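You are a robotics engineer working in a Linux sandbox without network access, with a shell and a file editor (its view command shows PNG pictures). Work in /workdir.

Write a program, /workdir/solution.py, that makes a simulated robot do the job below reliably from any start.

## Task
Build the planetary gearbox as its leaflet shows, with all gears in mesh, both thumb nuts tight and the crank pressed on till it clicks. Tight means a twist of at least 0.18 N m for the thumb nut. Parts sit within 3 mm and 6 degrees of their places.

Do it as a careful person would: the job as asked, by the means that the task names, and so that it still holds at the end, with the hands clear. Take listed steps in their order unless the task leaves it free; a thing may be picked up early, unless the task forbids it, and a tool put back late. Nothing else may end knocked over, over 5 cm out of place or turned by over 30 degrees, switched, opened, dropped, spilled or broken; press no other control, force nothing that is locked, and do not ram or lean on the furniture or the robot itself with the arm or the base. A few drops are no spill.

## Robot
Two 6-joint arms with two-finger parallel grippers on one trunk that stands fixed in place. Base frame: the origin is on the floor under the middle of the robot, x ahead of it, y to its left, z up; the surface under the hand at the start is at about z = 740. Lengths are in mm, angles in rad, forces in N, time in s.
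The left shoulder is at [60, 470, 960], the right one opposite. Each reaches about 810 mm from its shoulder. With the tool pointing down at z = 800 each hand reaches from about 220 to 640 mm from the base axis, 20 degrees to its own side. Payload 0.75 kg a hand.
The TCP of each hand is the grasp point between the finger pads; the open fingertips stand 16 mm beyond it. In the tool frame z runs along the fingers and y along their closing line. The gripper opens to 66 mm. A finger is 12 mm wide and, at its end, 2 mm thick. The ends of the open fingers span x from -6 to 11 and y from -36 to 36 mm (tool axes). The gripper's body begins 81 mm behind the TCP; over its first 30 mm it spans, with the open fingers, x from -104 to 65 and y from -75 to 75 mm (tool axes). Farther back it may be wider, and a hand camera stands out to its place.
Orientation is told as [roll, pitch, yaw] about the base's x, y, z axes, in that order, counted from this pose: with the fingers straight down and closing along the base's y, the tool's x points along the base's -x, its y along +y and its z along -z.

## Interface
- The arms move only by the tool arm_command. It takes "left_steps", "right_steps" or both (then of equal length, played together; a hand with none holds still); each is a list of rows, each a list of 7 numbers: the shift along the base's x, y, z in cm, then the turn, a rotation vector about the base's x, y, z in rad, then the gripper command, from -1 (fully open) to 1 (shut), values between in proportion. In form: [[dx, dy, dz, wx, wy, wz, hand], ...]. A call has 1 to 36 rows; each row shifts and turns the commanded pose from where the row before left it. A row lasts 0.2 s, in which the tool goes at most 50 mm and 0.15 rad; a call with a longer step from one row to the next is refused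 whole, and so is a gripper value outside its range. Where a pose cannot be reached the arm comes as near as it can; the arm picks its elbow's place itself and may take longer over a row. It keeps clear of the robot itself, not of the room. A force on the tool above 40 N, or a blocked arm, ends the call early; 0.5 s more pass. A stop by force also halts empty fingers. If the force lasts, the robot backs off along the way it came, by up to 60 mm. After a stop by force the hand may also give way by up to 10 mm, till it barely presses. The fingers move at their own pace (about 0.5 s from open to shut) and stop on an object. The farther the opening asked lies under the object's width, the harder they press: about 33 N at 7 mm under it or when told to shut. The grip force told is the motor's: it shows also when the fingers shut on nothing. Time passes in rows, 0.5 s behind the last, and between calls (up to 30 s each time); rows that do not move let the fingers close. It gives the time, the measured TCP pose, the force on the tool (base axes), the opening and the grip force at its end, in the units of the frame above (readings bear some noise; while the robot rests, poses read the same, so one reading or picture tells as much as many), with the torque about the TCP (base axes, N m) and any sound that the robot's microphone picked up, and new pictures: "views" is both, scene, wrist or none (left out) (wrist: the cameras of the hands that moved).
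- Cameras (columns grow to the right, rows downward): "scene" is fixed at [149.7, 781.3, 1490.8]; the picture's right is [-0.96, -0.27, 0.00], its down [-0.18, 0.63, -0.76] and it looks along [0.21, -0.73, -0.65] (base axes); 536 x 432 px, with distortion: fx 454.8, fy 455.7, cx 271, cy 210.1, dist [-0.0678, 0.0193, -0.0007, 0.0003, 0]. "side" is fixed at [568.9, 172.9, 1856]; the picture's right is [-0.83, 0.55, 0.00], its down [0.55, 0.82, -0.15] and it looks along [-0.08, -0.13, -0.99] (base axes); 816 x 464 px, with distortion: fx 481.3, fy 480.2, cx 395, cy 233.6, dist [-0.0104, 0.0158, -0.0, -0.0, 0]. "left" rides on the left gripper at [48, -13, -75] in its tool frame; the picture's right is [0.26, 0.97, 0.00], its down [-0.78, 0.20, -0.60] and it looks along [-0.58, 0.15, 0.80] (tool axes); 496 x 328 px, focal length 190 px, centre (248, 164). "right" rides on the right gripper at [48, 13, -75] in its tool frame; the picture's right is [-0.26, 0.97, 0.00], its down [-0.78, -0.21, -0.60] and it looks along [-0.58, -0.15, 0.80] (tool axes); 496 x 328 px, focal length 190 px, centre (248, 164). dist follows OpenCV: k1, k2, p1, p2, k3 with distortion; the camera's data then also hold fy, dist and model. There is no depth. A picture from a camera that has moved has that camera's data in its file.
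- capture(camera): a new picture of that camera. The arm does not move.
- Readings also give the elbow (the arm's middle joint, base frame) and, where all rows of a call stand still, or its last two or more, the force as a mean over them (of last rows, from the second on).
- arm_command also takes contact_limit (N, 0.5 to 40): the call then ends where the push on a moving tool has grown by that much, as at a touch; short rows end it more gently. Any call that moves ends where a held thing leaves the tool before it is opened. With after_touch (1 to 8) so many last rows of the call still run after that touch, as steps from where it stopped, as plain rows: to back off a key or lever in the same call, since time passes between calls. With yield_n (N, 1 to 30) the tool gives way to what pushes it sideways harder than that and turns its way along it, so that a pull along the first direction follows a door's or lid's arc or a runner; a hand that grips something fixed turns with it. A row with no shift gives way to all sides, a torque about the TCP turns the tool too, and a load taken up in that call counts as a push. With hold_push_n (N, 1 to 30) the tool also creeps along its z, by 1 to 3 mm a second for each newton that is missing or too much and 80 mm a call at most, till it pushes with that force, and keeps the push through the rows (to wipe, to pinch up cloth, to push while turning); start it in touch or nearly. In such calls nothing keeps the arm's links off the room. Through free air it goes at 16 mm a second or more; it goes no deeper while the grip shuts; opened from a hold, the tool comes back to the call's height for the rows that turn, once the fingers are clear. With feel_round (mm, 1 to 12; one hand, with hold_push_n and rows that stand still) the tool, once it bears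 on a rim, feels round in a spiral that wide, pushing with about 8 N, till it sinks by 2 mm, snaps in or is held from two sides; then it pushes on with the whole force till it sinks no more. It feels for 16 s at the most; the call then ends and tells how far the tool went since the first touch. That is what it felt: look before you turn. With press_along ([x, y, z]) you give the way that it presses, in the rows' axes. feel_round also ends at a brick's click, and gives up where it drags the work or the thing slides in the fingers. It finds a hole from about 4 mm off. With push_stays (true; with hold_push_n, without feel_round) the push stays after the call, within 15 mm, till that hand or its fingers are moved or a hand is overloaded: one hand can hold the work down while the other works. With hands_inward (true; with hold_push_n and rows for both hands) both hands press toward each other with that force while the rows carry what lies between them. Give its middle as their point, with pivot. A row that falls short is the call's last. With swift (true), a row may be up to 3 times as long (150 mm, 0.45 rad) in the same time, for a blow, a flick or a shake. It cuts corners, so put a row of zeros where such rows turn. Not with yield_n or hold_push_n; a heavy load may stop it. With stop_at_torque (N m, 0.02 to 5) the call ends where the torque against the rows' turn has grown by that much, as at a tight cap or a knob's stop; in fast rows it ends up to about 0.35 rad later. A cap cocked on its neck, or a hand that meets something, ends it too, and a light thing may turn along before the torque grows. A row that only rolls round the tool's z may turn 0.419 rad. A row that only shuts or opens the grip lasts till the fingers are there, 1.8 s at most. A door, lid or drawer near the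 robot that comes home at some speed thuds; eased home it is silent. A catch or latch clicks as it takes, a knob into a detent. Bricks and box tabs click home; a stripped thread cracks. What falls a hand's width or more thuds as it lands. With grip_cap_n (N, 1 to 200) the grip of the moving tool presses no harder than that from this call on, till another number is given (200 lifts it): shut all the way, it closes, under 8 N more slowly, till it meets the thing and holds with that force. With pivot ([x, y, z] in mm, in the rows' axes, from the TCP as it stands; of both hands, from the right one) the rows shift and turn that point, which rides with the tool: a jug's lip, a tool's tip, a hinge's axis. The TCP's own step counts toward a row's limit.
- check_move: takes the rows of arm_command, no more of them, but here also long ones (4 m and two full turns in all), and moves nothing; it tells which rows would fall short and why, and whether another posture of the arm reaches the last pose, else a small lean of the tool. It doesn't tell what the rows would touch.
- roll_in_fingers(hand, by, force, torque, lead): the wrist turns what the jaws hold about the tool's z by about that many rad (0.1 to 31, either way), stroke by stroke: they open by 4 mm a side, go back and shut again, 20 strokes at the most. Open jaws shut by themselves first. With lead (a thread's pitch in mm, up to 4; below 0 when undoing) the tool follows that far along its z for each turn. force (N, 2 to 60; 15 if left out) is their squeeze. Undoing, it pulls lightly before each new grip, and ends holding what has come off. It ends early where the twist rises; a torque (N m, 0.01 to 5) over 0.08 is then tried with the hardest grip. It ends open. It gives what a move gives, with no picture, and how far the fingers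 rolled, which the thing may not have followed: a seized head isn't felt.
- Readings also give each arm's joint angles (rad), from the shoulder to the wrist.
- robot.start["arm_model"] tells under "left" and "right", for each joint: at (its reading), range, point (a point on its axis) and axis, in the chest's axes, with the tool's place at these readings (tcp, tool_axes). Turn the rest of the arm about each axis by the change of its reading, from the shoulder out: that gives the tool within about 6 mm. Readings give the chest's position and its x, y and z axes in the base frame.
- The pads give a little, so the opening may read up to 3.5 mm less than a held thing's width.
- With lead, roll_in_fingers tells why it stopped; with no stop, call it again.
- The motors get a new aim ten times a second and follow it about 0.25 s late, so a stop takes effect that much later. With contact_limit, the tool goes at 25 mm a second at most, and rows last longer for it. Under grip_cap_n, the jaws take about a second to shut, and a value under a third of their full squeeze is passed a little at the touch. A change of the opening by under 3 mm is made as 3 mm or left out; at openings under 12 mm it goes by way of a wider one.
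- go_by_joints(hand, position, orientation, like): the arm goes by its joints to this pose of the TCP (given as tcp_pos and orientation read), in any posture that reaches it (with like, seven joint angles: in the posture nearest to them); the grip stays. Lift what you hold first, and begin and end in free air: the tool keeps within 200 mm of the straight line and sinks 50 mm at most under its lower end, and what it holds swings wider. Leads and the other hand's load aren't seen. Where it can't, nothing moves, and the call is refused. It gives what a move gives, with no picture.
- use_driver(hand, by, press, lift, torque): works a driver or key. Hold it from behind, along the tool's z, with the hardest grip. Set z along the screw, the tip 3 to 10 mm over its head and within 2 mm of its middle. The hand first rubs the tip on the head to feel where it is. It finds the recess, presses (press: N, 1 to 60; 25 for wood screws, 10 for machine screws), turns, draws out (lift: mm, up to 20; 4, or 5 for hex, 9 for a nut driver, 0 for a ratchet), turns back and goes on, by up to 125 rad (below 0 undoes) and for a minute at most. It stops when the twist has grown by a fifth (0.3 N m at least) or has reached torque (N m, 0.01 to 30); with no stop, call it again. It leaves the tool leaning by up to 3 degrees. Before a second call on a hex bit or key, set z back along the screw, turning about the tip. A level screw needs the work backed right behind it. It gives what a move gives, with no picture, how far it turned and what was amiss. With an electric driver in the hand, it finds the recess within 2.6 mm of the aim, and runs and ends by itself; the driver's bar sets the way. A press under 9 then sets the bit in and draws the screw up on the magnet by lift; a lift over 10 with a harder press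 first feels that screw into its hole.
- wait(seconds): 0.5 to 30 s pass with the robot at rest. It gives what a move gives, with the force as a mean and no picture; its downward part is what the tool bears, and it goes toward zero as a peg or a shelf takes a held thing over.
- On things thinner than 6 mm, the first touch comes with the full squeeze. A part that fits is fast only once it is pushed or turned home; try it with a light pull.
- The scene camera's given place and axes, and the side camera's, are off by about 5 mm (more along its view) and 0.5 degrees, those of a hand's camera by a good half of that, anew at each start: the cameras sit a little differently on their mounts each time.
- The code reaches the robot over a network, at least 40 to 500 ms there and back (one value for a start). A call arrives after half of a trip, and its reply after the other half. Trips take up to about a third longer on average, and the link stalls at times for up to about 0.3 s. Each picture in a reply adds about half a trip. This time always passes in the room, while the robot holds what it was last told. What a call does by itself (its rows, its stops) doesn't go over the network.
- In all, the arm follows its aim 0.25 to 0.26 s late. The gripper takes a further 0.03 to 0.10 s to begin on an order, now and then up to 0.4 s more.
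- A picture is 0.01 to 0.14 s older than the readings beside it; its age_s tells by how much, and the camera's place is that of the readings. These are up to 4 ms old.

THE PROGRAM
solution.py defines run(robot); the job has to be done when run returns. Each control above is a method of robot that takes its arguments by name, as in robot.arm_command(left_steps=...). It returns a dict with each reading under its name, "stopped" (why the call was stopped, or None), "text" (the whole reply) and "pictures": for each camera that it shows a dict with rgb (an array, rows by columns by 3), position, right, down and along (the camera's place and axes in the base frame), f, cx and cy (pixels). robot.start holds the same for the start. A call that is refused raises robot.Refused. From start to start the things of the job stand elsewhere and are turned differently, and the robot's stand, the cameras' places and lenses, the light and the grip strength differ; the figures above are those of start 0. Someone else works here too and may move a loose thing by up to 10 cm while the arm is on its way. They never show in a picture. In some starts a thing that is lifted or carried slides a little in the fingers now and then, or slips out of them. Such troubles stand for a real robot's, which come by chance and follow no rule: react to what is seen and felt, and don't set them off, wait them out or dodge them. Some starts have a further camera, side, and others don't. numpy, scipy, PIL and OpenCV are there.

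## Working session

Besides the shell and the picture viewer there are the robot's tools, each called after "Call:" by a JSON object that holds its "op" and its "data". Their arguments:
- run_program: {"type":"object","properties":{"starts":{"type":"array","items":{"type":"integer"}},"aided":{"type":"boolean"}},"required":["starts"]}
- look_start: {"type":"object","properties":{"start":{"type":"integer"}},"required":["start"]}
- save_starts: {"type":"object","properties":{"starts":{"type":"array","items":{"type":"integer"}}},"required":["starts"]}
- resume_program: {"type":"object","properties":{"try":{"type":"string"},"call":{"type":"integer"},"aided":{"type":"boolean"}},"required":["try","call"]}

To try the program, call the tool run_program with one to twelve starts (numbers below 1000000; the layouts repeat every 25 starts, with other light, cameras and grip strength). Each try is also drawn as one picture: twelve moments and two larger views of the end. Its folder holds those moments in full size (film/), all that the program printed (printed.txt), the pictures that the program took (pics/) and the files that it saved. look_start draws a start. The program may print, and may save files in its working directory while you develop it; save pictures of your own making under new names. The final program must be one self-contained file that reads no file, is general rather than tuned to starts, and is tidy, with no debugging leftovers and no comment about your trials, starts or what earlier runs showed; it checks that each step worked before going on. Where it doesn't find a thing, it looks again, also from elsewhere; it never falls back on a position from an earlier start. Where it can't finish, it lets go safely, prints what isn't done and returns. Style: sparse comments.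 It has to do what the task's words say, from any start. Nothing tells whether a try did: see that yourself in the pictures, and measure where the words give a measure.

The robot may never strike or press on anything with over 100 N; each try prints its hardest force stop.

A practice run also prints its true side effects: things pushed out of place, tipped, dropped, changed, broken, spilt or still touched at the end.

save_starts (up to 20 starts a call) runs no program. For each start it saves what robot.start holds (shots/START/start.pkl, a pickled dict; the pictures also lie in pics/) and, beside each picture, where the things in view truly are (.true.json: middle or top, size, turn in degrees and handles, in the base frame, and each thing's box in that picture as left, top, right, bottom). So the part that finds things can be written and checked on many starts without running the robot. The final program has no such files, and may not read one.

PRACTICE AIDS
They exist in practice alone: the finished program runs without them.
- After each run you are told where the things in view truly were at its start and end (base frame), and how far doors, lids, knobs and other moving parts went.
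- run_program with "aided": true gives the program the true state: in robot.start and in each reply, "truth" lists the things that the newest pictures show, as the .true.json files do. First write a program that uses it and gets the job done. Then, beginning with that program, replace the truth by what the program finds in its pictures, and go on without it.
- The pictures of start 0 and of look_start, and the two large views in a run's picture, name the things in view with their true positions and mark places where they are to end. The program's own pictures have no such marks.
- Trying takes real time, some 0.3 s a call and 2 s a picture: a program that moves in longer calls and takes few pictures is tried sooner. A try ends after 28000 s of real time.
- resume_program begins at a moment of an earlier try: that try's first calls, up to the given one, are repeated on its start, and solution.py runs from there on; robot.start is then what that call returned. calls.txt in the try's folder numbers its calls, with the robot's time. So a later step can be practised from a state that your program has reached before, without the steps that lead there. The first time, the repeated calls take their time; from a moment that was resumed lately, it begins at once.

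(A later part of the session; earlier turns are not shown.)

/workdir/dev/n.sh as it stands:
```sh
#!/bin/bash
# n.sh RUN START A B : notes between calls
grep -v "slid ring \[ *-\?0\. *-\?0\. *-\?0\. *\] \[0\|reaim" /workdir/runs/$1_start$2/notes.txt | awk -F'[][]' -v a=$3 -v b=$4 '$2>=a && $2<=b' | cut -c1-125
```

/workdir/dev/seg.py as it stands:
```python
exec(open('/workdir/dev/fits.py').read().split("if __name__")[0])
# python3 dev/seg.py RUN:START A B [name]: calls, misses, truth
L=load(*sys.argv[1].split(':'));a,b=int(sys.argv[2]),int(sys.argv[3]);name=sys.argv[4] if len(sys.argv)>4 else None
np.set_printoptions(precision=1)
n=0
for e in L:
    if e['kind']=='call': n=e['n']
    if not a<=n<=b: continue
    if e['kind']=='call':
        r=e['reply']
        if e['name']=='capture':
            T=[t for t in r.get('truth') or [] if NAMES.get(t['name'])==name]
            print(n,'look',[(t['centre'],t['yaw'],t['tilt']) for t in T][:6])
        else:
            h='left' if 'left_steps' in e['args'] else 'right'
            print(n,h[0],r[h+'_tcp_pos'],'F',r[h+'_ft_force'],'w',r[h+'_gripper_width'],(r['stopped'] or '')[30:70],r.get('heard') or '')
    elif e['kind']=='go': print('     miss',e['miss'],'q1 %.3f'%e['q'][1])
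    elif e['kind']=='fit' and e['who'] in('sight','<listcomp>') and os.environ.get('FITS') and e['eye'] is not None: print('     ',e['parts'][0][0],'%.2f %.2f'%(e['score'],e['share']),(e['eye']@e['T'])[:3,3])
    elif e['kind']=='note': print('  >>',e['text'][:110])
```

Call:
{"op": "run_program", "data": {"starts": [50,51,52,53,54,55,56,57,58,59]}}

```text
start 50: the program ran to its end; ended at 2491 s after 1197 calls; force stops 0; side effects: none; picture: runs/055_start50/film.png
truly, at the start (base frame, mm): gearbox base middle [432.0, 120.0, 786.0], turned -90.0 degrees; thrust bearing middle [404.0, -177.0, 744.0], turned -72.0 degrees; pulley carrier middle [567.0, -28.0, 755.0], turned -41.0 degrees; geared carrier middle [349.0, -84.0, 756.0], turned -170.0 degrees; ring gear middle [510.0, 329.0, 750.0], turned -87.0 degrees; ring gear middle [329.0, 327.0, 750.0], turned 179.0 degrees; planet gear middle [304.0, -246.0, 747.0], turned 129.0 degrees; planet gear middle [427.0, -34.0, 747.0], turned 115.0 degrees; planet gear middle [262.0, -144.0, 747.0], turned -36.0 degrees; planet gear middle [700.0, -244.0, 747.0], turned 44.0 degrees; planet gear middle [539.0, 105.0, 747.0], turned -149.0 degrees; planet gear middle [511.0, -313.0, 747.0], turned -107.0 degrees; sun gear middle [266.0, -53.0, 758.0], turned -27.0 degrees; bridge bar middle [277.0, 58.0, 744.0], turned -34.0 degrees; thumb nut middle [601.0, 404.0, 747.0], turned -176.0 degrees; thumb nut middle [616.0, 120.0, 747.0], turned 6.0 degrees
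truly, at the end (base frame, mm): gearbox base middle [325.0, 10.0, 786.0], turned -139.0 degrees; thrust bearing middle [325.0, 10.0, 754.0], turned -73.0 degrees; pulley carrier middle [332.0, 11.0, 774.0], turned 12.0 degrees; geared carrier middle [320.0, 5.0, 792.0], turned -137.0 degrees; ring gear middle [325.0, 10.0, 781.0], turned -139.0 degrees; ring gear middle [325.0, 10.0, 801.0], turned 41.0 degrees; planet gear middle [305.0, 32.0, 783.0], turned -123.0 degrees; planet gear middle [315.0, -19.0, 783.0], turned 145.0 degrees; planet gear middle [353.0, 1.0, 803.0], turned -67.0 degrees; planet gear middle [318.0, 39.0, 803.0], turned 144.0 degrees; planet gear middle [303.0, -11.0, 803.0], turned -66.0 degrees; planet gear middle [354.0, 16.0, 783.0], turned -124.0 degrees; sun gear middle [325.0, 10.0, 814.0], turned -42.0 degrees; bridge bar middle [325.0, 10.0, 815.0], turned -138.0 degrees; thumb nut middle [372.0, 51.0, 826.0], turned 50.0 degrees; thumb nut middle [279.0, -31.0, 826.0], turned -68.0 degrees
[260] slid ring [-0.6 -0.2 -0.3] [-0.8 -1.7 -3.5] | [597] TROUBLE the planet isn't where it was | [1193] heard snap [ 2.   3.2 22.8] | DONE

start 51: the program ran to its end; ended at 2254 s after 1002 calls; force stops 0; side effects: none; picture: runs/055_start51/film.png
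truly, at the start (base frame, mm): gearbox base middle [514.0, -29.0, 786.0], turned -152.0 degrees; thrust bearing middle [652.0, -61.0, 744.0], turned -131.0 degrees; pulley carrier middle [624.0, -482.0, 755.0], turned 166.0 degrees; geared carrier middle [331.0, 103.0, 756.0], turned -164.0 degrees; ring gear middle [586.0, 152.0, 750.0], turned -9.0 degrees; ring gear middle [349.0, 232.0, 750.0], turned -168.0 degrees; planet gear middle [632.0, -234.0, 747.0], turned 177.0 degrees; planet gear middle [670.0, -297.0, 747.0], turned -131.0 degrees; planet gear middle [296.0, -229.0, 747.0], turned 172.0 degrees; planet gear middle [429.0, -320.0, 747.0], turned 28.0 degrees; planet gear middle [501.0, -205.0, 747.0], turned 114.0 degrees; planet gear middle [575.0, -318.0, 747.0], turned -103.0 degrees; sun gear middle [303.0, -167.0, 758.0], turned 161.0 degrees; bridge bar middle [325.0, 10.0, 744.0], turned 3.0 degrees; thumb nut middle [477.0, 326.0, 747.0], turned -149.0 degrees; thumb nut middle [561.0, 324.0, 747.0], turned 57.0 degrees
truly, at the end (base frame, mm): gearbox base middle [349.0, 14.0, 786.0], turned -155.0 degrees; thrust bearing middle [349.0, 14.0, 754.0], turned -104.0 degrees; pulley carrier middle [343.0, 11.0, 774.0], turned -155.0 degrees; geared carrier middle [344.0, 18.0, 792.0], turned 145.0 degrees; ring gear middle [350.0, 14.0, 801.0], turned -155.0 degrees; ring gear middle [350.0, 14.0, 781.0], turned 25.0 degrees; planet gear middle [347.0, -16.0, 803.0], turned -111.0 degrees; planet gear middle [377.0, 27.0, 803.0], turned 68.0 degrees; planet gear middle [325.0, 31.0, 803.0], turned -174.0 degrees; planet gear middle [352.0, 44.0, 783.0], turned 98.0 degrees; planet gear middle [374.0, -3.0, 783.0], turned 40.0 degrees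; planet gear middle [323.0, 2.0, 783.0], turned -110.0 degrees; sun gear middle [349.0, 14.0, 814.0], turned 178.0 degrees; bridge bar middle [349.0, 14.0, 815.0], turned 25.0 degrees; thumb nut middle [405.0, 40.0, 826.0], turned 67.0 degrees; thumb nut middle [293.0, -12.0, 826.0], turned -38.0 degrees
[218] slid ring [-0.6 -0.3 -0.1] [ 0.3  0.  -2.8] | [998] heard snap [ 1.1  2.2 21.9] | DONE

start 52: the program ran to its end; ended at 2559 s after 1167 calls; force stops 0; side effects: none; picture: runs/055_start52/film.png
truly, at the start (base frame, mm): gearbox base middle [455.0, 68.0, 786.0], turned -93.0 degrees; thrust bearing middle [629.0, -109.0, 744.0], turned -57.0 degrees; pulley carrier middle [685.0, -182.0, 755.0], turned 7.0 degrees; geared carrier middle [355.0, -245.0, 756.0], turned 147.0 degrees; ring gear middle [556.0, 276.0, 750.0], turned 94.0 degrees; ring gear middle [379.0, 245.0, 750.0], turned 175.0 degrees; planet gear middle [584.0, 127.0, 747.0], turned -63.0 degrees; planet gear middle [498.0, -238.0, 747.0], turned -168.0 degrees; planet gear middle [555.0, -6.0, 747.0], turned 88.0 degrees; planet gear middle [612.0, -234.0, 747.0], turned 94.0 degrees; planet gear middle [320.0, -110.0, 747.0], turned 154.0 degrees; planet gear middle [544.0, -322.0, 747.0], turned -41.0 degrees; sun gear middle [285.0, 38.0, 758.0], turned -109.0 degrees; bridge bar middle [353.0, 81.0, 744.0], turned -94.0 degrees; thumb nut middle [446.0, 441.0, 747.0], turned -94.0 degrees; thumb nut middle [638.0, 164.0, 747.0], turned 8.0 degrees
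truly, at the end (base frame, mm): gearbox base middle [344.0, 18.0, 786.0], turned -164.0 degrees; thrust bearing middle [344.0, 18.0, 754.0], turned -70.0 degrees; pulley carrier middle [350.0, 20.0, 774.0], turned 15.0 degrees; geared carrier middle [337.0, 19.0, 792.0], turned 169.0 degrees; ring gear middle [344.0, 17.0, 801.0], turned 16.0 degrees; ring gear middle [344.0, 17.0, 781.0], turned 16.0 degrees; planet gear middle [364.0, 40.0, 803.0], turned -154.0 degrees; planet gear middle [322.0, 38.0, 783.0], turned -61.0 degrees; planet gear middle [354.0, -11.0, 803.0], turned -5.0 degrees; planet gear middle [315.0, 24.0, 803.0], turned 56.0 degrees; planet gear middle [337.0, -12.0, 783.0], turned 30.0 degrees; sun gear middle [344.0, 18.0, 814.0], turned -125.0 degrees; bridge bar middle [344.0, 18.0, 815.0], turned 15.0 degrees; thumb nut middle [404.0, 34.0, 826.0], turned -167.0 degrees; thumb nut middle [284.0, 1.0, 826.0], turned -94.0 degrees; hand crank middle [333.0, 7.0, 837.0], turned -135.0 degrees
[185] TROUBLE the green isn't where it was | [302] slid ring [-0.2 -0.2 -0.3] [-1.3 -4.4 -2.3] | [515] slid ring [0.7 0.  0. ] [-0.9  5.   2.3] | [1163] heard snap [ 3.   6.1 26.2] | DONE

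start 53: the program ran to its end; ended at 2743 s after 1202 calls; force stops 0; side effects: none; picture: runs/055_start53/film.png
truly, at the start (base frame, mm): gearbox base middle [481.0, -7.0, 786.0], turned -87.0 degrees; thrust bearing middle [652.0, -77.0, 744.0], turned 126.0 degrees; pulley carrier middle [409.0, -469.0, 755.0], turned -107.0 degrees; geared carrier middle [617.0, -233.0, 756.0], turned -65.0 degrees; ring gear middle [555.0, 165.0, 750.0], turned -87.0 degrees; ring gear middle [343.0, 189.0, 750.0], turned 115.0 degrees; planet gear middle [371.0, -168.0, 747.0], turned -107.0 degrees; planet gear middle [689.0, -380.0, 747.0], turned 170.0 degrees; planet gear middle [412.0, -337.0, 747.0], turned 88.0 degrees; planet gear middle [426.0, -258.0, 747.0], turned 85.0 degrees; planet gear middle [534.0, -187.0, 747.0], turned 17.0 degrees; planet gear middle [309.0, -234.0, 747.0], turned 114.0 degrees; sun gear middle [509.0, -350.0, 758.0], turned 19.0 degrees; bridge bar middle [310.0, 11.0, 744.0], turned -125.0 degrees; thumb nut middle [457.0, 288.0, 747.0], turned 37.0 degrees; thumb nut middle [564.0, 274.0, 747.0], turned 68.0 degrees
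truly, at the end (base frame, mm): gearbox base middle [334.0, 9.0, 786.0], turned -132.0 degrees; thrust bearing middle [334.0, 9.0, 754.0], turned 148.0 degrees; pulley carrier middle [339.0, 5.0, 774.0], turned -42.0 degrees; geared carrier middle [340.0, 12.0, 792.0], turned 19.0 degrees; ring gear middle [334.0, 9.0, 801.0], turned -132.0 degrees; ring gear middle [334.0, 9.0, 781.0], turned 48.0 degrees; planet gear middle [340.0, 39.0, 783.0], turned 93.0 degrees; planet gear middle [328.0, -20.0, 803.0], turned -119.0 degrees; planet gear middle [306.0, 0.0, 783.0], turned -87.0 degrees; planet gear middle [357.0, -10.0, 783.0], turned 1.0 degrees; planet gear middle [311.0, 29.0, 803.0], turned 93.0 degrees; planet gear middle [363.0, 19.0, 803.0], turned 62.0 degrees; sun gear middle [334.0, 9.0, 814.0], turned 50.0 degrees; bridge bar middle [334.0, 9.0, 815.0], turned -131.0 degrees; thumb nut middle [375.0, 56.0, 826.0], turned -61.0 degrees; thumb nut middle [293.0, -37.0, 826.0], turned -3.0 degrees
[416] slid red [ 0.4 -0.2  1.7] [3.7 5.4 0.4] | [1198] heard snap [ 3.4  4.5 25.7] | DONE

start 54: the program ran to its end; ended at 2298 s after 1065 calls; force stops 0; side effects: none; picture: runs/055_start54/film.png
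truly, at the start (base frame, mm): gearbox base middle [521.0, -18.0, 786.0], turned -78.0 degrees; thrust bearing middle [494.0, 187.0, 744.0], turned 49.0 degrees; pulley carrier middle [662.0, -175.0, 755.0], turned 62.0 degrees; geared carrier middle [561.0, -167.0, 756.0], turned -22.0 degrees; ring gear middle [615.0, 182.0, 750.0], turned -33.0 degrees; ring gear middle [360.0, 178.0, 750.0], turned -179.0 degrees; planet gear middle [343.0, -351.0, 747.0], turned -166.0 degrees; planet gear middle [447.0, -239.0, 747.0], turned -18.0 degrees; planet gear middle [670.0, -420.0, 747.0], turned -14.0 degrees; planet gear middle [473.0, -400.0, 747.0], turned 29.0 degrees; planet gear middle [467.0, -147.0, 747.0], turned -156.0 degrees; planet gear middle [730.0, -280.0, 747.0], turned -21.0 degrees; sun gear middle [338.0, 46.0, 758.0], turned -33.0 degrees; bridge bar middle [405.0, 35.0, 744.0], turned -88.0 degrees; thumb nut middle [540.0, 364.0, 747.0], turned 58.0 degrees; thumb nut middle [457.0, 319.0, 747.0], turned 94.0 degrees
truly, at the end (base frame, mm): gearbox base middle [350.0, 10.0, 786.0], turned -145.0 degrees; thrust bearing middle [351.0, 9.0, 754.0], turned 25.0 degrees; pulley carrier middle [353.0, 16.0, 774.0], turned 67.0 degrees; geared carrier middle [355.0, 5.0, 792.0], turned -47.0 degrees; ring gear middle [350.0, 10.0, 801.0], turned -145.0 degrees; ring gear middle [350.0, 10.0, 781.0], turned 35.0 degrees; planet gear middle [322.0, 3.0, 803.0], turned -24.0 degrees; planet gear middle [369.0, -14.0, 783.0], turned 74.0 degrees; planet gear middle [371.0, -12.0, 803.0], turned 94.0 degrees; planet gear middle [321.0, 6.0, 783.0], turned 16.0 degrees; planet gear middle [362.0, 37.0, 783.0], turned 48.0 degrees; planet gear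 middle [359.0, 38.0, 803.0], turned -115.0 degrees; sun gear middle [350.0, 10.0, 814.0], turned -53.0 degrees; bridge bar middle [350.0, 10.0, 815.0], turned 35.0 degrees; thumb nut middle [300.0, -26.0, 826.0], turned -42.0 degrees; thumb nut middle [401.0, 45.0, 826.0], turned 98.0 degrees
[1004] slid crank [ 4.3 -0.4  2. ] [0.7 4.5 2.2] | [1061] heard snap [ 5.8  8.6 27.5] | DONE

start 55: the program ran to its end; ended at 3096 s after 1403 calls; force stops 0; side effects: none; picture: runs/055_start55/film.png
truly, at the start (base frame, mm): gearbox base middle [456.0, 69.0, 786.0], turned -88.0 degrees; thrust bearing middle [381.0, -83.0, 744.0], turned 41.0 degrees; pulley carrier middle [502.0, -335.0, 755.0], turned 177.0 degrees; geared carrier middle [431.0, -204.0, 756.0], turned 64.0 degrees; ring gear middle [561.0, 303.0, 750.0], turned -82.0 degrees; ring gear middle [359.0, 337.0, 750.0], turned 113.0 degrees; planet gear middle [663.0, -207.0, 747.0], turned 167.0 degrees; planet gear middle [635.0, -69.0, 747.0], turned 89.0 degrees; planet gear middle [552.0, 11.0, 747.0], turned -65.0 degrees; planet gear middle [616.0, -130.0, 747.0], turned -38.0 degrees; planet gear middle [543.0, -227.0, 747.0], turned 2.0 degrees; planet gear middle [618.0, -311.0, 747.0], turned 112.0 degrees; sun gear middle [285.0, 148.0, 758.0], turned 118.0 degrees; bridge bar middle [343.0, 23.0, 744.0], turned -92.0 degrees; thumb nut middle [531.0, 437.0, 747.0], turned 169.0 degrees; thumb nut middle [587.0, 90.0, 747.0], turned 120.0 degrees
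truly, at the end (base frame, mm): gearbox base middle [327.0, 0.0, 786.0], turned -136.0 degrees; thrust bearing middle [327.0, 0.0, 754.0], turned 22.0 degrees; pulley carrier middle [320.0, -2.0, 774.0], turned -167.0 degrees; geared carrier middle [322.0, 5.0, 792.0], turned 128.0 degrees; ring gear middle [326.0, 0.0, 781.0], turned -136.0 degrees; ring gear middle [326.0, 0.0, 801.0], turned 44.0 degrees; planet gear middle [308.0, 23.0, 803.0], turned -169.0 degrees; planet gear middle [315.0, -28.0, 803.0], turned 131.0 degrees; planet gear middle [356.0, 4.0, 803.0], turned -140.0 degrees; planet gear middle [347.0, -22.0, 783.0], turned -120.0 degrees; planet gear middle [297.0, -7.0, 783.0], turned 2.0 degrees; sun gear middle [326.0, 0.0, 814.0], turned 79.0 degrees; bridge bar middle [326.0, -1.0, 815.0], turned -136.0 degrees; thumb nut middle [371.0, 43.0, 826.0], turned 47.0 degrees; thumb nut middle [282.0, -43.0, 826.0], turned 162.0 degrees; hand crank middle [330.0, 14.0, 837.0], turned 74.0 degrees
[151] slid bearing [ 0.8 -0.3 -0.1] [ 0.1  8.2 -0.2] | [404] slid ring [ 0.3 -0.2  0.4] [ 0.4  0.  -2.2] | [773] TROUBLE the planet doesn't go in | [1399] heard snap [-2.8 -3.3 24.5] | DONE

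start 56: the program ran to its end; ended at 2458 s after 1139 calls; force stops 0; side effects: none; picture: runs/055_start56/film.png
truly, at the start (base frame, mm): gearbox base middle [469.0, 34.0, 786.0], turned 11.0 degrees; thrust bearing middle [603.0, 60.0, 744.0], turned 5.0 degrees; pulley carrier middle [398.0, -135.0, 755.0], turned 174.0 degrees; geared carrier middle [613.0, -68.0, 756.0], turned 177.0 degrees; ring gear middle [535.0, 242.0, 750.0], turned -112.0 degrees; ring gear middle [358.0, 308.0, 750.0], turned 59.0 degrees; planet gear middle [598.0, -213.0, 747.0], turned 159.0 degrees; planet gear middle [487.0, -387.0, 747.0], turned 42.0 degrees; planet gear middle [416.0, -298.0, 747.0], turned -13.0 degrees; planet gear middle [484.0, -310.0, 747.0], turned -107.0 degrees; planet gear middle [325.0, -45.0, 747.0], turned -59.0 degrees; planet gear middle [313.0, -276.0, 747.0], turned -115.0 degrees; sun gear middle [286.0, -141.0, 758.0], turned -179.0 degrees; bridge bar middle [299.0, 74.0, 744.0], turned 61.0 degrees; thumb nut middle [542.0, 425.0, 747.0], turned -100.0 degrees; thumb nut middle [387.0, 150.0, 747.0], turned 91.0 degrees
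truly, at the end (base frame, mm): gearbox base middle [352.0, 12.0, 786.0], turned 13.0 degrees; thrust bearing middle [352.0, 12.0, 754.0], turned 22.0 degrees; pulley carrier middle [345.0, 10.0, 774.0], turned -167.0 degrees; geared carrier middle [345.0, 14.0, 792.0], turned 160.0 degrees; ring gear middle [352.0, 12.0, 781.0], turned -167.0 degrees; ring gear middle [352.0, 12.0, 801.0], turned 13.0 degrees; planet gear middle [375.0, 31.0, 803.0], turned -175.0 degrees; planet gear middle [324.0, 22.0, 803.0], turned 33.0 degrees; planet gear middle [323.0, 5.0, 783.0], turned -30.0 degrees; planet gear middle [361.0, 41.0, 783.0], turned -60.0 degrees; planet gear middle [372.0, -10.0, 783.0], turned -150.0 degrees; planet gear middle [358.0, -18.0, 803.0], turned 155.0 degrees; sun gear middle [352.0, 12.0, 814.0], turned -148.0 degrees; bridge bar middle [352.0, 12.0, 815.0], turned -167.0 degrees; thumb nut middle [291.0, -2.0, 826.0], turned 166.0 degrees; thumb nut middle [412.0, 26.0, 826.0], turned 16.0 degrees
[266] slid ring [-1.  -0.1 -0.5] [-0.6 -1.5  2.3] | [406] slid red [ 2.  -0.6  2.1] [ -0.4 -13.5  -2.8] | [1135] heard snap [ 4.7  7.8 29.9] | DONE

start 57: the program ran to its end; ended at 2616 s after 1069 calls; force stops 0; side effects: none; picture: runs/055_start57/film.png
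truly, at the start (base frame, mm): gearbox base middle [473.0, 19.0, 786.0], turned -84.0 degrees; thrust bearing middle [307.0, -157.0, 744.0], turned -59.0 degrees; pulley carrier middle [390.0, -145.0, 755.0], turned 128.0 degrees; geared carrier middle [606.0, 32.0, 756.0], turned -34.0 degrees; ring gear middle [519.0, 211.0, 750.0], turned -92.0 degrees; ring gear middle [352.0, 266.0, 750.0], turned 157.0 degrees; planet gear middle [519.0, -372.0, 747.0], turned 105.0 degrees; planet gear middle [656.0, -428.0, 747.0], turned 128.0 degrees; planet gear middle [492.0, -142.0, 747.0], turned 116.0 degrees; planet gear middle [387.0, -236.0, 747.0], turned -170.0 degrees; planet gear middle [340.0, -337.0, 747.0], turned 180.0 degrees; planet gear middle [626.0, -295.0, 747.0], turned 138.0 degrees; sun gear middle [531.0, -283.0, 758.0], turned -75.0 degrees; bridge bar middle [320.0, 10.0, 744.0], turned 30.0 degrees; thumb nut middle [631.0, 302.0, 747.0], turned -57.0 degrees; thumb nut middle [648.0, 200.0, 747.0], turned 2.0 degrees
truly, at the end (base frame, mm): gearbox base middle [336.0, 8.0, 786.0], turned -133.0 degrees; thrust bearing middle [336.0, 7.0, 754.0], turned -40.0 degrees; pulley carrier middle [331.0, 12.0, 774.0], turned 134.0 degrees; geared carrier middle [340.0, 2.0, 792.0], turned -53.0 degrees; ring gear middle [336.0, 8.0, 781.0], turned -133.0 degrees; ring gear middle [336.0, 8.0, 801.0], turned 47.0 degrees; planet gear middle [327.0, -21.0, 783.0], turned -173.0 degrees; planet gear middle [348.0, 35.0, 803.0], turned 174.0 degrees; planet gear middle [353.0, -17.0, 803.0], turned 23.0 degrees; planet gear middle [364.0, 15.0, 783.0], turned -23.0 degrees; planet gear middle [315.0, 29.0, 783.0], turned 128.0 degrees; planet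 gear middle [305.0, 4.0, 803.0], turned -7.0 degrees; sun gear middle [336.0, 8.0, 814.0], turned -27.0 degrees; bridge bar middle [335.0, 8.0, 815.0], turned 47.0 degrees; thumb nut middle [378.0, 53.0, 826.0], turned 0.0 degrees; thumb nut middle [293.0, -38.0, 826.0], turned -69.0 degrees
[183] slid ring [-0.  -0.3 -0.2] [-0.1 -3.1 -3. ] | [338] TROUBLE the ring isn't where it was | [960] STOP stopped in row 7 (right hand): the held thing left the tool; the commanded pose is now the measured one | [960] TROUBLE the right arm was stopped on its way: stopped in row 7 (right hand): the held thing left the tool; the commanded pose is now the measured one | [1065] heard snap [ 0.4  0.1 22.6] | DONE

start 58: the program ran to its end; ended at 2335 s after 1038 calls; force stops 0; side effects: none; picture: runs/055_start58/film.png
truly, at the start (base frame, mm): gearbox base middle [536.0, 85.0, 786.0], turned -167.0 degrees; thrust bearing middle [456.0, -310.0, 744.0], turned 98.0 degrees; pulley carrier middle [665.0, -326.0, 755.0], turned -157.0 degrees; geared carrier middle [387.0, -47.0, 756.0], turned -159.0 degrees; ring gear middle [552.0, 264.0, 750.0], turned -9.0 degrees; ring gear middle [322.0, 274.0, 750.0], turned 84.0 degrees; planet gear middle [295.0, -84.0, 747.0], turned -46.0 degrees; planet gear middle [615.0, -202.0, 747.0], turned 18.0 degrees; planet gear middle [304.0, -142.0, 747.0], turned -94.0 degrees; planet gear middle [393.0, -127.0, 747.0], turned 94.0 degrees; planet gear middle [549.0, -77.0, 747.0], turned -160.0 degrees; planet gear middle [542.0, -386.0, 747.0], turned -135.0 degrees; sun gear middle [490.0, -143.0, 758.0], turned 78.0 degrees; bridge bar middle [385.0, 92.0, 744.0], turned -103.0 degrees; thumb nut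 middle [528.0, 406.0, 747.0], turned -66.0 degrees; thumb nut middle [582.0, 381.0, 747.0], turned 102.0 degrees
truly, at the end (base frame, mm): gearbox base middle [343.0, 21.0, 786.0], turned -162.0 degrees; thrust bearing middle [343.0, 21.0, 754.0], turned 144.0 degrees; pulley carrier middle [336.0, 19.0, 774.0], turned -164.0 degrees; geared carrier middle [338.0, 17.0, 792.0], turned -144.0 degrees; ring gear middle [343.0, 21.0, 781.0], turned 18.0 degrees; ring gear middle [343.0, 21.0, 801.0], turned 18.0 degrees; planet gear middle [364.0, -1.0, 783.0], turned -112.0 degrees; planet gear middle [371.0, 8.0, 803.0], turned -33.0 degrees; planet gear middle [340.0, 50.0, 803.0], turned -32.0 degrees; planet gear middle [319.0, 3.0, 803.0], turned 28.0 degrees; planet gear middle [314.0, 13.0, 783.0], turned 68.0 degrees; sun gear middle [343.0, 21.0, 814.0], turned 89.0 degrees; bridge bar middle [343.0, 21.0, 815.0], turned -162.0 degrees; thumb nut middle [402.0, 39.0, 826.0], turned 169.0 degrees; thumb nut middle [284.0, 2.0, 826.0], turned -57.0 degrees; hand crank middle [340.0, 6.0, 837.0], turned -103.0 degrees
[106] slid crank [ 1.1 -0.5  2.8] [ -1.3 -29.1  -0.8] | [248] slid ring [-2.6 -0.2  1.4] [-0.3 -1.  -4.2] | [425] slid ring [ 0.2 -0.4  0.1] [ 0.   0.1 -2.9] | [1034] heard snap [ 3.5  5.3 24. ] | DONE

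start 59: the program ran to its end; ended at 2019 s after 1010 calls; force stops 0; side effects: none; picture: runs/055_start59/film.png
truly, at the start (base frame, mm): gearbox base middle [491.0, -20.0, 786.0], turned -93.0 degrees; thrust bearing middle [273.0, -317.0, 744.0], turned -120.0 degrees; pulley carrier middle [517.0, -205.0, 755.0], turned -96.0 degrees; geared carrier middle [609.0, -51.0, 756.0], turned -89.0 degrees; ring gear middle [506.0, 212.0, 750.0], turned 9.0 degrees; ring gear middle [344.0, 198.0, 750.0], turned 103.0 degrees; planet gear middle [289.0, -378.0, 747.0], turned 156.0 degrees; planet gear middle [627.0, -142.0, 747.0], turned 37.0 degrees; planet gear middle [371.0, -215.0, 747.0], turned 6.0 degrees; planet gear middle [464.0, -342.0, 747.0], turned -137.0 degrees; planet gear middle [465.0, -478.0, 747.0], turned -61.0 degrees; planet gear middle [437.0, -156.0, 747.0], turned -144.0 degrees; sun gear middle [308.0, -230.0, 758.0], turned -5.0 degrees; bridge bar middle [291.0, -43.0, 744.0], turned 99.0 degrees; thumb nut middle [659.0, 270.0, 747.0], turned 43.0 degrees; thumb nut middle [379.0, 318.0, 747.0], turned 97.0 degrees
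truly, at the end (base frame, mm): gearbox base middle [342.0, 12.0, 786.0], turned -131.0 degrees; thrust bearing middle [342.0, 12.0, 754.0], turned -109.0 degrees; pulley carrier middle [340.0, 5.0, 774.0], turned -103.0 degrees; geared carrier middle [347.0, 6.0, 792.0], turned -49.0 degrees; ring gear middle [342.0, 12.0, 801.0], turned -131.0 degrees; ring gear middle [342.0, 12.0, 781.0], turned 49.0 degrees; planet gear middle [352.0, 40.0, 803.0], turned -159.0 degrees; planet gear middle [362.0, -11.0, 803.0], turned -38.0 degrees; planet gear middle [335.0, -17.0, 783.0], turned 39.0 degrees; planet gear middle [320.0, 32.0, 783.0], turned -21.0 degrees; planet gear middle [313.0, 6.0, 803.0], turned 169.0 degrees; sun gear middle [342.0, 11.0, 814.0], turned 18.0 degrees; bridge bar middle [342.0, 11.0, 815.0], turned 49.0 degrees; thumb nut middle [302.0, -35.0, 826.0], turned -31.0 degrees; thumb nut middle [382.0, 59.0, 826.0], turned -20.0 degrees; hand crank middle [332.0, 0.0, 837.0], turned -131.0 degrees
[164] slid ring [ 1.6 -0.2  0.1] [ 0.3 -0.3 -1.8] | [372] slid ring [ 0.1 -0.3 -0.3] [-0.5  0.6 -3.4] | [1006] heard snap [ 4.2  7.7 27.9] | DONE
```

```bash
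cd /workdir; dev/n.sh 055 55 560 900 | cut -c1-150
```

```text
[562] put [ 530.  -239.5  740. ]
[576] pick planet right lean 0 at [ 531.2 -239.1  740.1] w 32.1 cost 1.2
[587] lower planet short 5.6 miss [-0.9  0.6] F [ 0.8 -0.5  9.4]
[592] lower planet short 5.3 miss [-1.7 -0.4] F [-2.  -1.9 11.9]
[608] lower planet short 6.2 miss [-1.4 -0.1] F [ 1.4  0.2 11.3]
[613] lower planet short 5.6 miss [-1.9 -0.3] F [-2.7 -3.6 13.1]
[624] lower planet short 5.4 miss [-1.7 -1. ] F [-1.  -2.3 11.3]
[629] lower planet short 5.1 miss [-2.6 -1.9] F [-2.7 -3.5 10.1]
[639] lower planet short 5.7 miss [-1.   0.3] F [-1.  -3.3 12.8]
[644] lower planet short 5.1 miss [-1.4 -0.1] F [-3.7 -7.3 11. ]
[654] lower planet short 4.1 miss [-2.   0.5] F [-0.2 -1.9 11.9]
[659] lower planet short 3.6 miss [-1.8  0. ] F [-2.4 -3.4  9.2]
[673] lower planet short 5.9 miss [-1.4 -0.3] F [ 0.  -2.5 11.4]
[678] lower planet short 5.2 miss [-2.5 -0.1] F [-0.4 -3.  12.2]
[686] lower planet short 2.1 miss [-1.3  0.3] F [0.6 0.9 9.9]
[691] lower planet short 2.1 miss [-3.2  1. ] F [ 1.9 -0.3  9.3]
[700] lower planet short 1.6 miss [-1.4  2.1] F [-1.4 -4.2  9.5]
[705] lower planet short 1.7 miss [-1.4  2. ] F [-1.4 -6.4  9.3]
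[715] lower planet short 4.5 miss [-1.2 -1.9] F [ 0.3  1.2 12.8]
[720] lower planet short 4.3 miss [-1.2 -2.2] F [-2.2 -1.8  7.8]
[734] lower planet short 5.3 miss [-0.7 -0.6] F [-0.8 -0.9 15.2]
[739] lower planet short 5.0 miss [-0.4 -0.3] F [-3.7 -5.8  9.5]
[750] lower planet short 6.4 miss [-1.1  0.4] F [-1.  -3.8 11.3]
[755] lower planet short 6.5 miss [-2.3  0.8] F [-1.7 -4.6 13.7]
[768] lower planet short 2.5 miss [-1.4  0. ] F [-1.6 -4.1  5.2]
[773] lower planet short 2.3 miss [-2.8  0.6] F [ 1.8 -1.2 11. ]
[773] TROUBLE the planet doesn't go in
[779] lower planet short -0.3 miss [0.  0.3] F [-4.3 -3.6  5.4]
[782] put [ 531.2 -239.1  740.1]
[826] search 17 []
[839] pick planet right lean 0 at [ 530.7 -238.7  739.8] w 32.1 cost 1.1
[851] lower planet short 1.8 miss [-0.1 -0.2] F [-0.7 -2.2  7.8]
[854] lower planet short -4.2 miss [0.3 0.7] F [-2.3 -5.8  1.1]
[854] inserted planet [-0.2 -0.2  4.3]
[858] stands planet -1.3 True score 0.51 [0.3 0.9] None
[858] STEP 13 the sun
[869] pick sun left lean 0 at [285.9 151.3 737. ] w 16.5 cost 1.6
[882] lower sun short -1.0 miss [-0.7 -0.3] F [0.4 1.2 2.4]
[882] inserted sun [ 0.5 -0.8 -1. ]
[886] stands sun -2.9 True score 0.74 [ 0.6 -0.1] None
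[886] STEP 14 the bridge
[900] pick bridge left lean 0 at [348.2 225.7 739.9] w 34.8 cost 1.2
```

View /workdir/runs/055_start57/film.png

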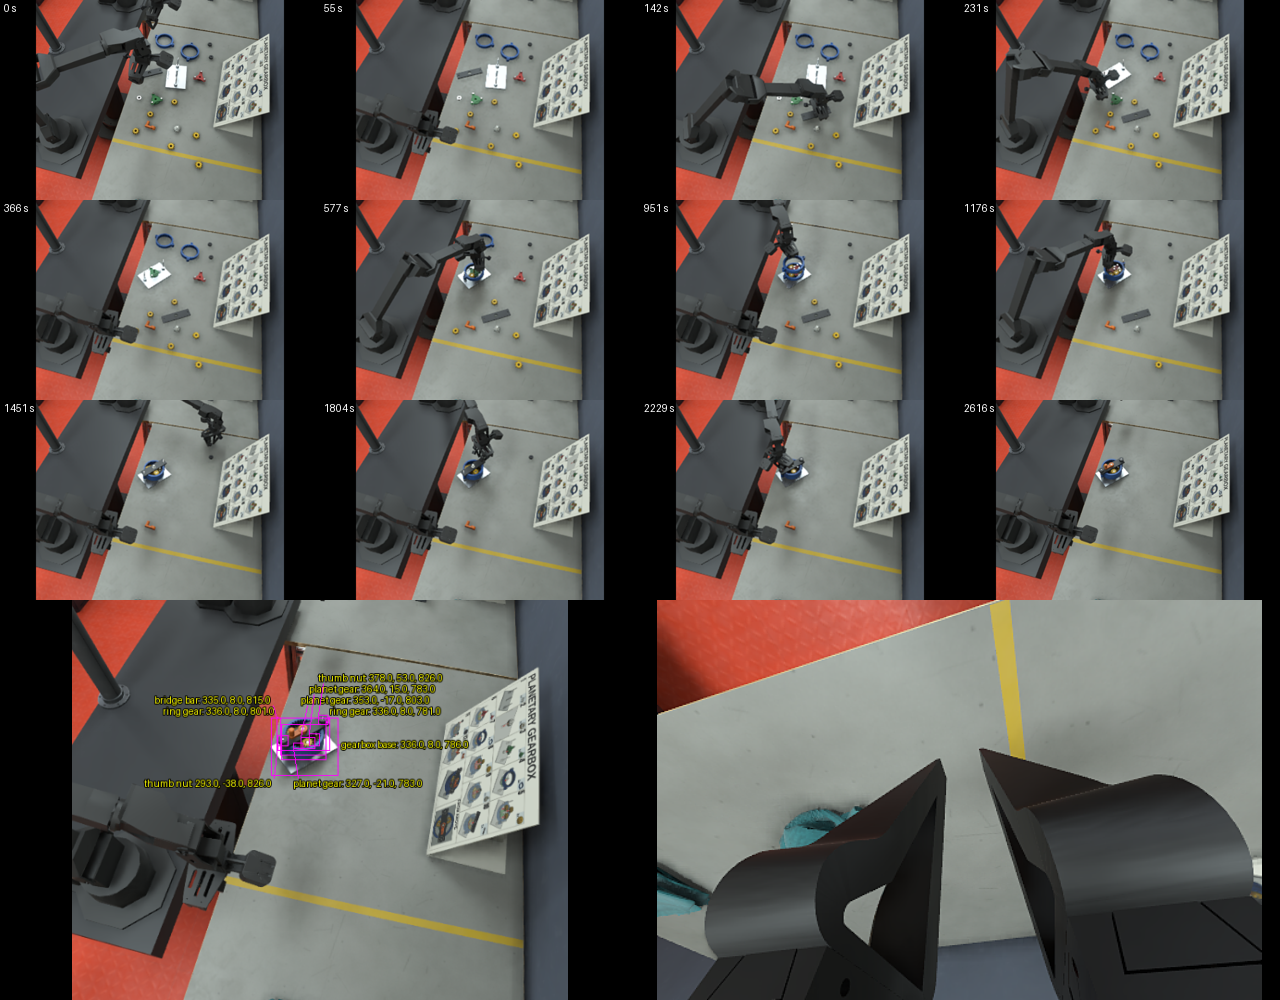

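```bash
cd /workdir; cat dev/show.py | head -40; python3 dev/seg.py 055:55 566 612 | cut -c1-220 | head -70
```

```text
exec(open('/workdir/dev/lib.py').read())
# show.py m|r RUN:START n... : pictures with the best fit of each kind drawn
def grab(rs,ns):
    f=open(rundir(*rs.split(':'))+'/log.pkl','rb');S={};F={};n=0
    while n<=max(ns):
        try: e=pickle.load(f)
        except EOFError: break
        if e['kind']=='call':
            n=e['n']
            if n in ns and e['name']=='capture': S[n]=e
        if e['kind']=='fit' and n in ns:
            k=(n,e['parts'][0][0])
            if k not in F or e['score']>F[k]['score']: F[k]=e
    return S,F
if __name__=='__main__':
    ims=[];lab=[];sc=float(os.environ.get('SC',1.3));rs=None;jobs=[]
    for a in sys.argv[2:]:
        if ':' in a: jobs.append((a,[]))
        else: jobs[-1][1].append(int(a))
    for rs,ns in jobs:
        S,F=grab(rs,ns)
        for n in S:
            pic=Picture(S[n]['reply']['pictures'][S[n]['args']['camera']])
            items=[(SHAPES[nm],f['T']@p) for (m,_),f in F.items() if m==n for nm,p in f['parts']] if sys.argv[1]=='m' else []
            ims.append(overlay(pic,items,box=sc));lab.append(f'{rs} {n}')
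    sheet(ims,2,'/workdir/dev/v/a.png',labels=lab)
566 r [530.3, -250.4, 778.2] F [-0.8, 0.4, 2.0] w 47.0  
     miss [ 0.6 -1.3  1.2] q1 0.827
567 r [529.1, -248.1, 777.9] F [0.5, -0.5, 2.4] w 47.0  
     miss [-0.7  1.   0.9] q1 0.828
568 look []
569 r [528.5, -249.4, 760.8] F [-2.6, -0.8, 2.7] w 47.0  
     miss [-1.  -0.2 -0.8] q1 0.860
570 r [530.3, -249.2, 762.4] F [0.2, 0.8, 2.4] w 47.0  
     miss [0.9 0.  0.9] q1 0.853
571 r [528.1, -249.7, 760.1] F [-4.1, -2.8, 1.1] w 47.0  
     miss [-1.3 -0.5 -1.5] q1 0.858
572 r [528.8, -250.8, 759.8] F [-4.5, -2.1, 1.9] w 47.0  
     miss [-0.6 -1.6 -1.8] q1 0.863
573 r [530.3, -248.6, 763.0] F [-0.3, -1.4, 2.0] w 47.0  
     miss [0.8 0.6 1.5] q1 0.856
574 r [529.3, -249.7, 761.1] F [-2.1, -1.8, 2.0] w 47.0  
     miss [-0.1 -0.5 -0.5] q1 0.860
575 look []
576 r [529.3, -249.9, 760.7] F [-3.0, -1.3, 2.3] w 32.1  
  >> [576] pick planet right lean 0 at [ 531.2 -239.1  740.1] w 32.1 cost 1.2
577 r [339.1, -52.2, 862.9] F [-0.6, -1.8, 0.6] w 32.1  
     miss [ 0.  -1.4 -1.1] q1 0.641
578 look []
579 r [341.8, -51.9, 845.1] F [-1.0, -0.9, 1.8] w 32.1  
     miss [ 2.3 -1.4 -0.3] q1 0.680
580 r [340.1, -49.0, 848.0] F [0.1, 1.1, 2.4] w 32.1  
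     miss [0.5 1.5 2.7] q1 0.674
581 r [340.1, -50.9, 846.5] F [-0.4, 0.1, 2.5] w 32.1  
     miss [ 0.6 -0.4  1.1] q1 0.680
582 look []
583 r [339.8, -49.4, 837.3] F [0.7, 0.4, 2.4] w 32.1  
     miss [0.2 1.4 1.4] q1 0.691
584 r [339.6, -50.5, 836.5] F [1.3, 1.5, 1.9] w 32.1  
     miss [0.1 0.3 0.6] q1 0.688
585 look []
586 r [339.4, -50.9, 828.7] F [-0.2, 1.4, 2.1] w 32.1  
     miss [-0.3 -0.1  0.2] q1 0.700
587 r [340.6, -51.4, 825.7] F [0.8, -0.5, 9.4] w 32.1  
     miss [ 0.9 -0.6  5. ] q1 0.704
  >> [587] lower planet short 5.6 miss [-0.9  0.6] F [ 0.8 -0.5  9.4]
588 r [342.5, -51.8, 825.6] F [-2.0, -4.8, 9.9] w 32.1  
589 r [339.7, -50.4, 825.3] F [-1.3, -1.4, 9.4] w 32.1  
590 r [343.9, -52.1, 825.6] F [-1.5, -3.7, 9.1] w 32.1  
591 r [338.3, -49.2, 825.3] F [-2.9, -1.9, 10.3] w 32.1  
592 r [341.4, -50.4, 825.4] F [-2.0, -1.9, 11.9] w 32.1  
     miss [1.7 0.4 7.8] q1 0.705
  >> [592] lower planet short 5.3 miss [-1.7 -0.4] F [-2.  -1.9 11.9]
593 r [332.5, -50.2, 864.2] F [0.0, -0.5, 1.3] w 32.1  
594 r [332.5, -50.1, 864.0] F [2.0, 0.6, 1.5] w 32.1  
     miss [ 0.3 -0.5 -0. ] q1 0.633
595 look []
596 r [331.7, -49.8, 846.1] F [2.0, 1.1, 1.7] w 32.1  
     miss [-0.5 -0.   1.2] q1 0.651
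597 look []
598 r [333.2, -50.4, 836.0] F [0.5, -0.5, 0.9] w 32.1  
     miss [ 0.9 -0.6  0.4] q1 0.668
599 r [332.6, -49.1, 836.2] F [0.8, -0.2, 1.4] w 32.1  
     miss [0.3 0.7 0.6] q1 0.670
600 look []
601 r [332.8, -50.2, 835.1] F [0.3, 1.7, 3.1] w 32.1  
     miss [ 0.7 -0.4 -0.2] q1 0.666
602 r [332.0, -50.4, 836.1] F [0.1, 0.9, 1.7] w 32.1  
     miss [-0.1 -0.6  0.8] q1 0.662
603 r [331.1, -51.2, 832.9] F [0.3, -2.0, 1.0] w 32.1  
     miss [-1.  -1.4 -2.4] q1 0.668
604 r [332.2, -48.6, 836.0] F [0.5, 0.8, 2.8] w 32.1  
     miss [0.1 1.2 0.8] q1 0.664
605 r [332.5, -50.2, 835.2] F [-0.7, 0.5, 1.6] w 32.1  
     miss [ 0.4 -0.4 -0.1] q1 0.665
606 r [332.2, -49.9, 835.4] F [0.1, 1.4, 2.7] w 32.1  
```

```bash
cd /workdir; python3 dev/seg.py 055:55 840 856 | grep look; SC=1.3 python3 dev/show.py m 055:55 578 585 600 684 685 845 849 850
```

```text
841 look []
844 look []
847 look []
```

View /workdir/dev/v/a.png

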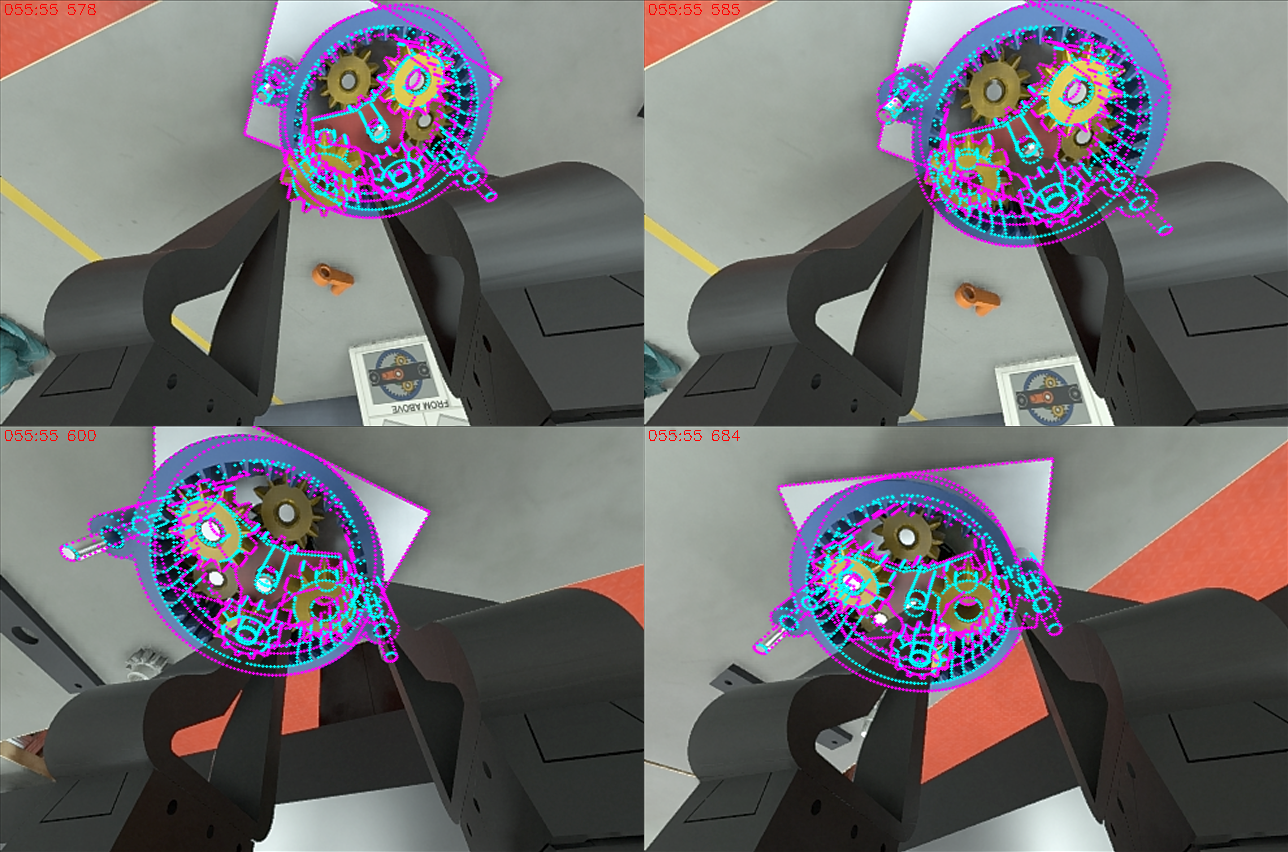

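```bash
cd /workdir; cat dev/zoom.py; python3 dev/zoom.py 170 0 400 190 055:55 578 585 600 684 841 847
```

```text
exec(open('/workdir/dev/show.py').read().split("if __name__")[0])
# zoom.py x0 y0 x1 y1 RUN:START n... : raw and model side by side
box=list(map(int,sys.argv[1:5]));jobs=[];ims=[];lab=[]
for a in sys.argv[5:]:
    if ':' in a: jobs.append((a,[]))
    else: jobs[-1][1].append(int(a))
sc=640/(box[2]-box[0])
for rs,ns in jobs:
    S,F=grab(rs,ns)
    for n in S:
        pic=Picture(S[n]['reply']['pictures'][S[n]['args']['camera']])
        items=[(SHAPES[nm],f['T']@p) for (m,_),f in F.items() if m==n for nm,p in f['parts']]
        print(n,[(k,round(f['score'],2)) for (m,k),f in F.items() if m==n])
        for it in ([],items):
            im=np.array(overlay(pic,it,box=sc));ims.append(im[int(box[1]*sc):int(box[3]*sc),int(box[0]*sc):int(box[2]*sc)]);lab.append(f'{rs} {n}')
sheet(ims,2,'/workdir/dev/v/a.png',labels=lab)
578 [('planet', 0.7), ('base', 0.59), ('red', 0.51)]
585 [('planet', 0.63), ('base', 0.59), ('red', 0.47)]
600 [('planet', 0.56), ('base', 0.56), ('red', 0.43)]
684 [('planet', 0.59), ('base', 0.58), ('red', 0.49)]
841 [('planet', 0.47), ('base', 0.62), ('red', 0.53)]
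847 [('planet', 0.56), ('base', 0.59), ('red', 0.51)]
```

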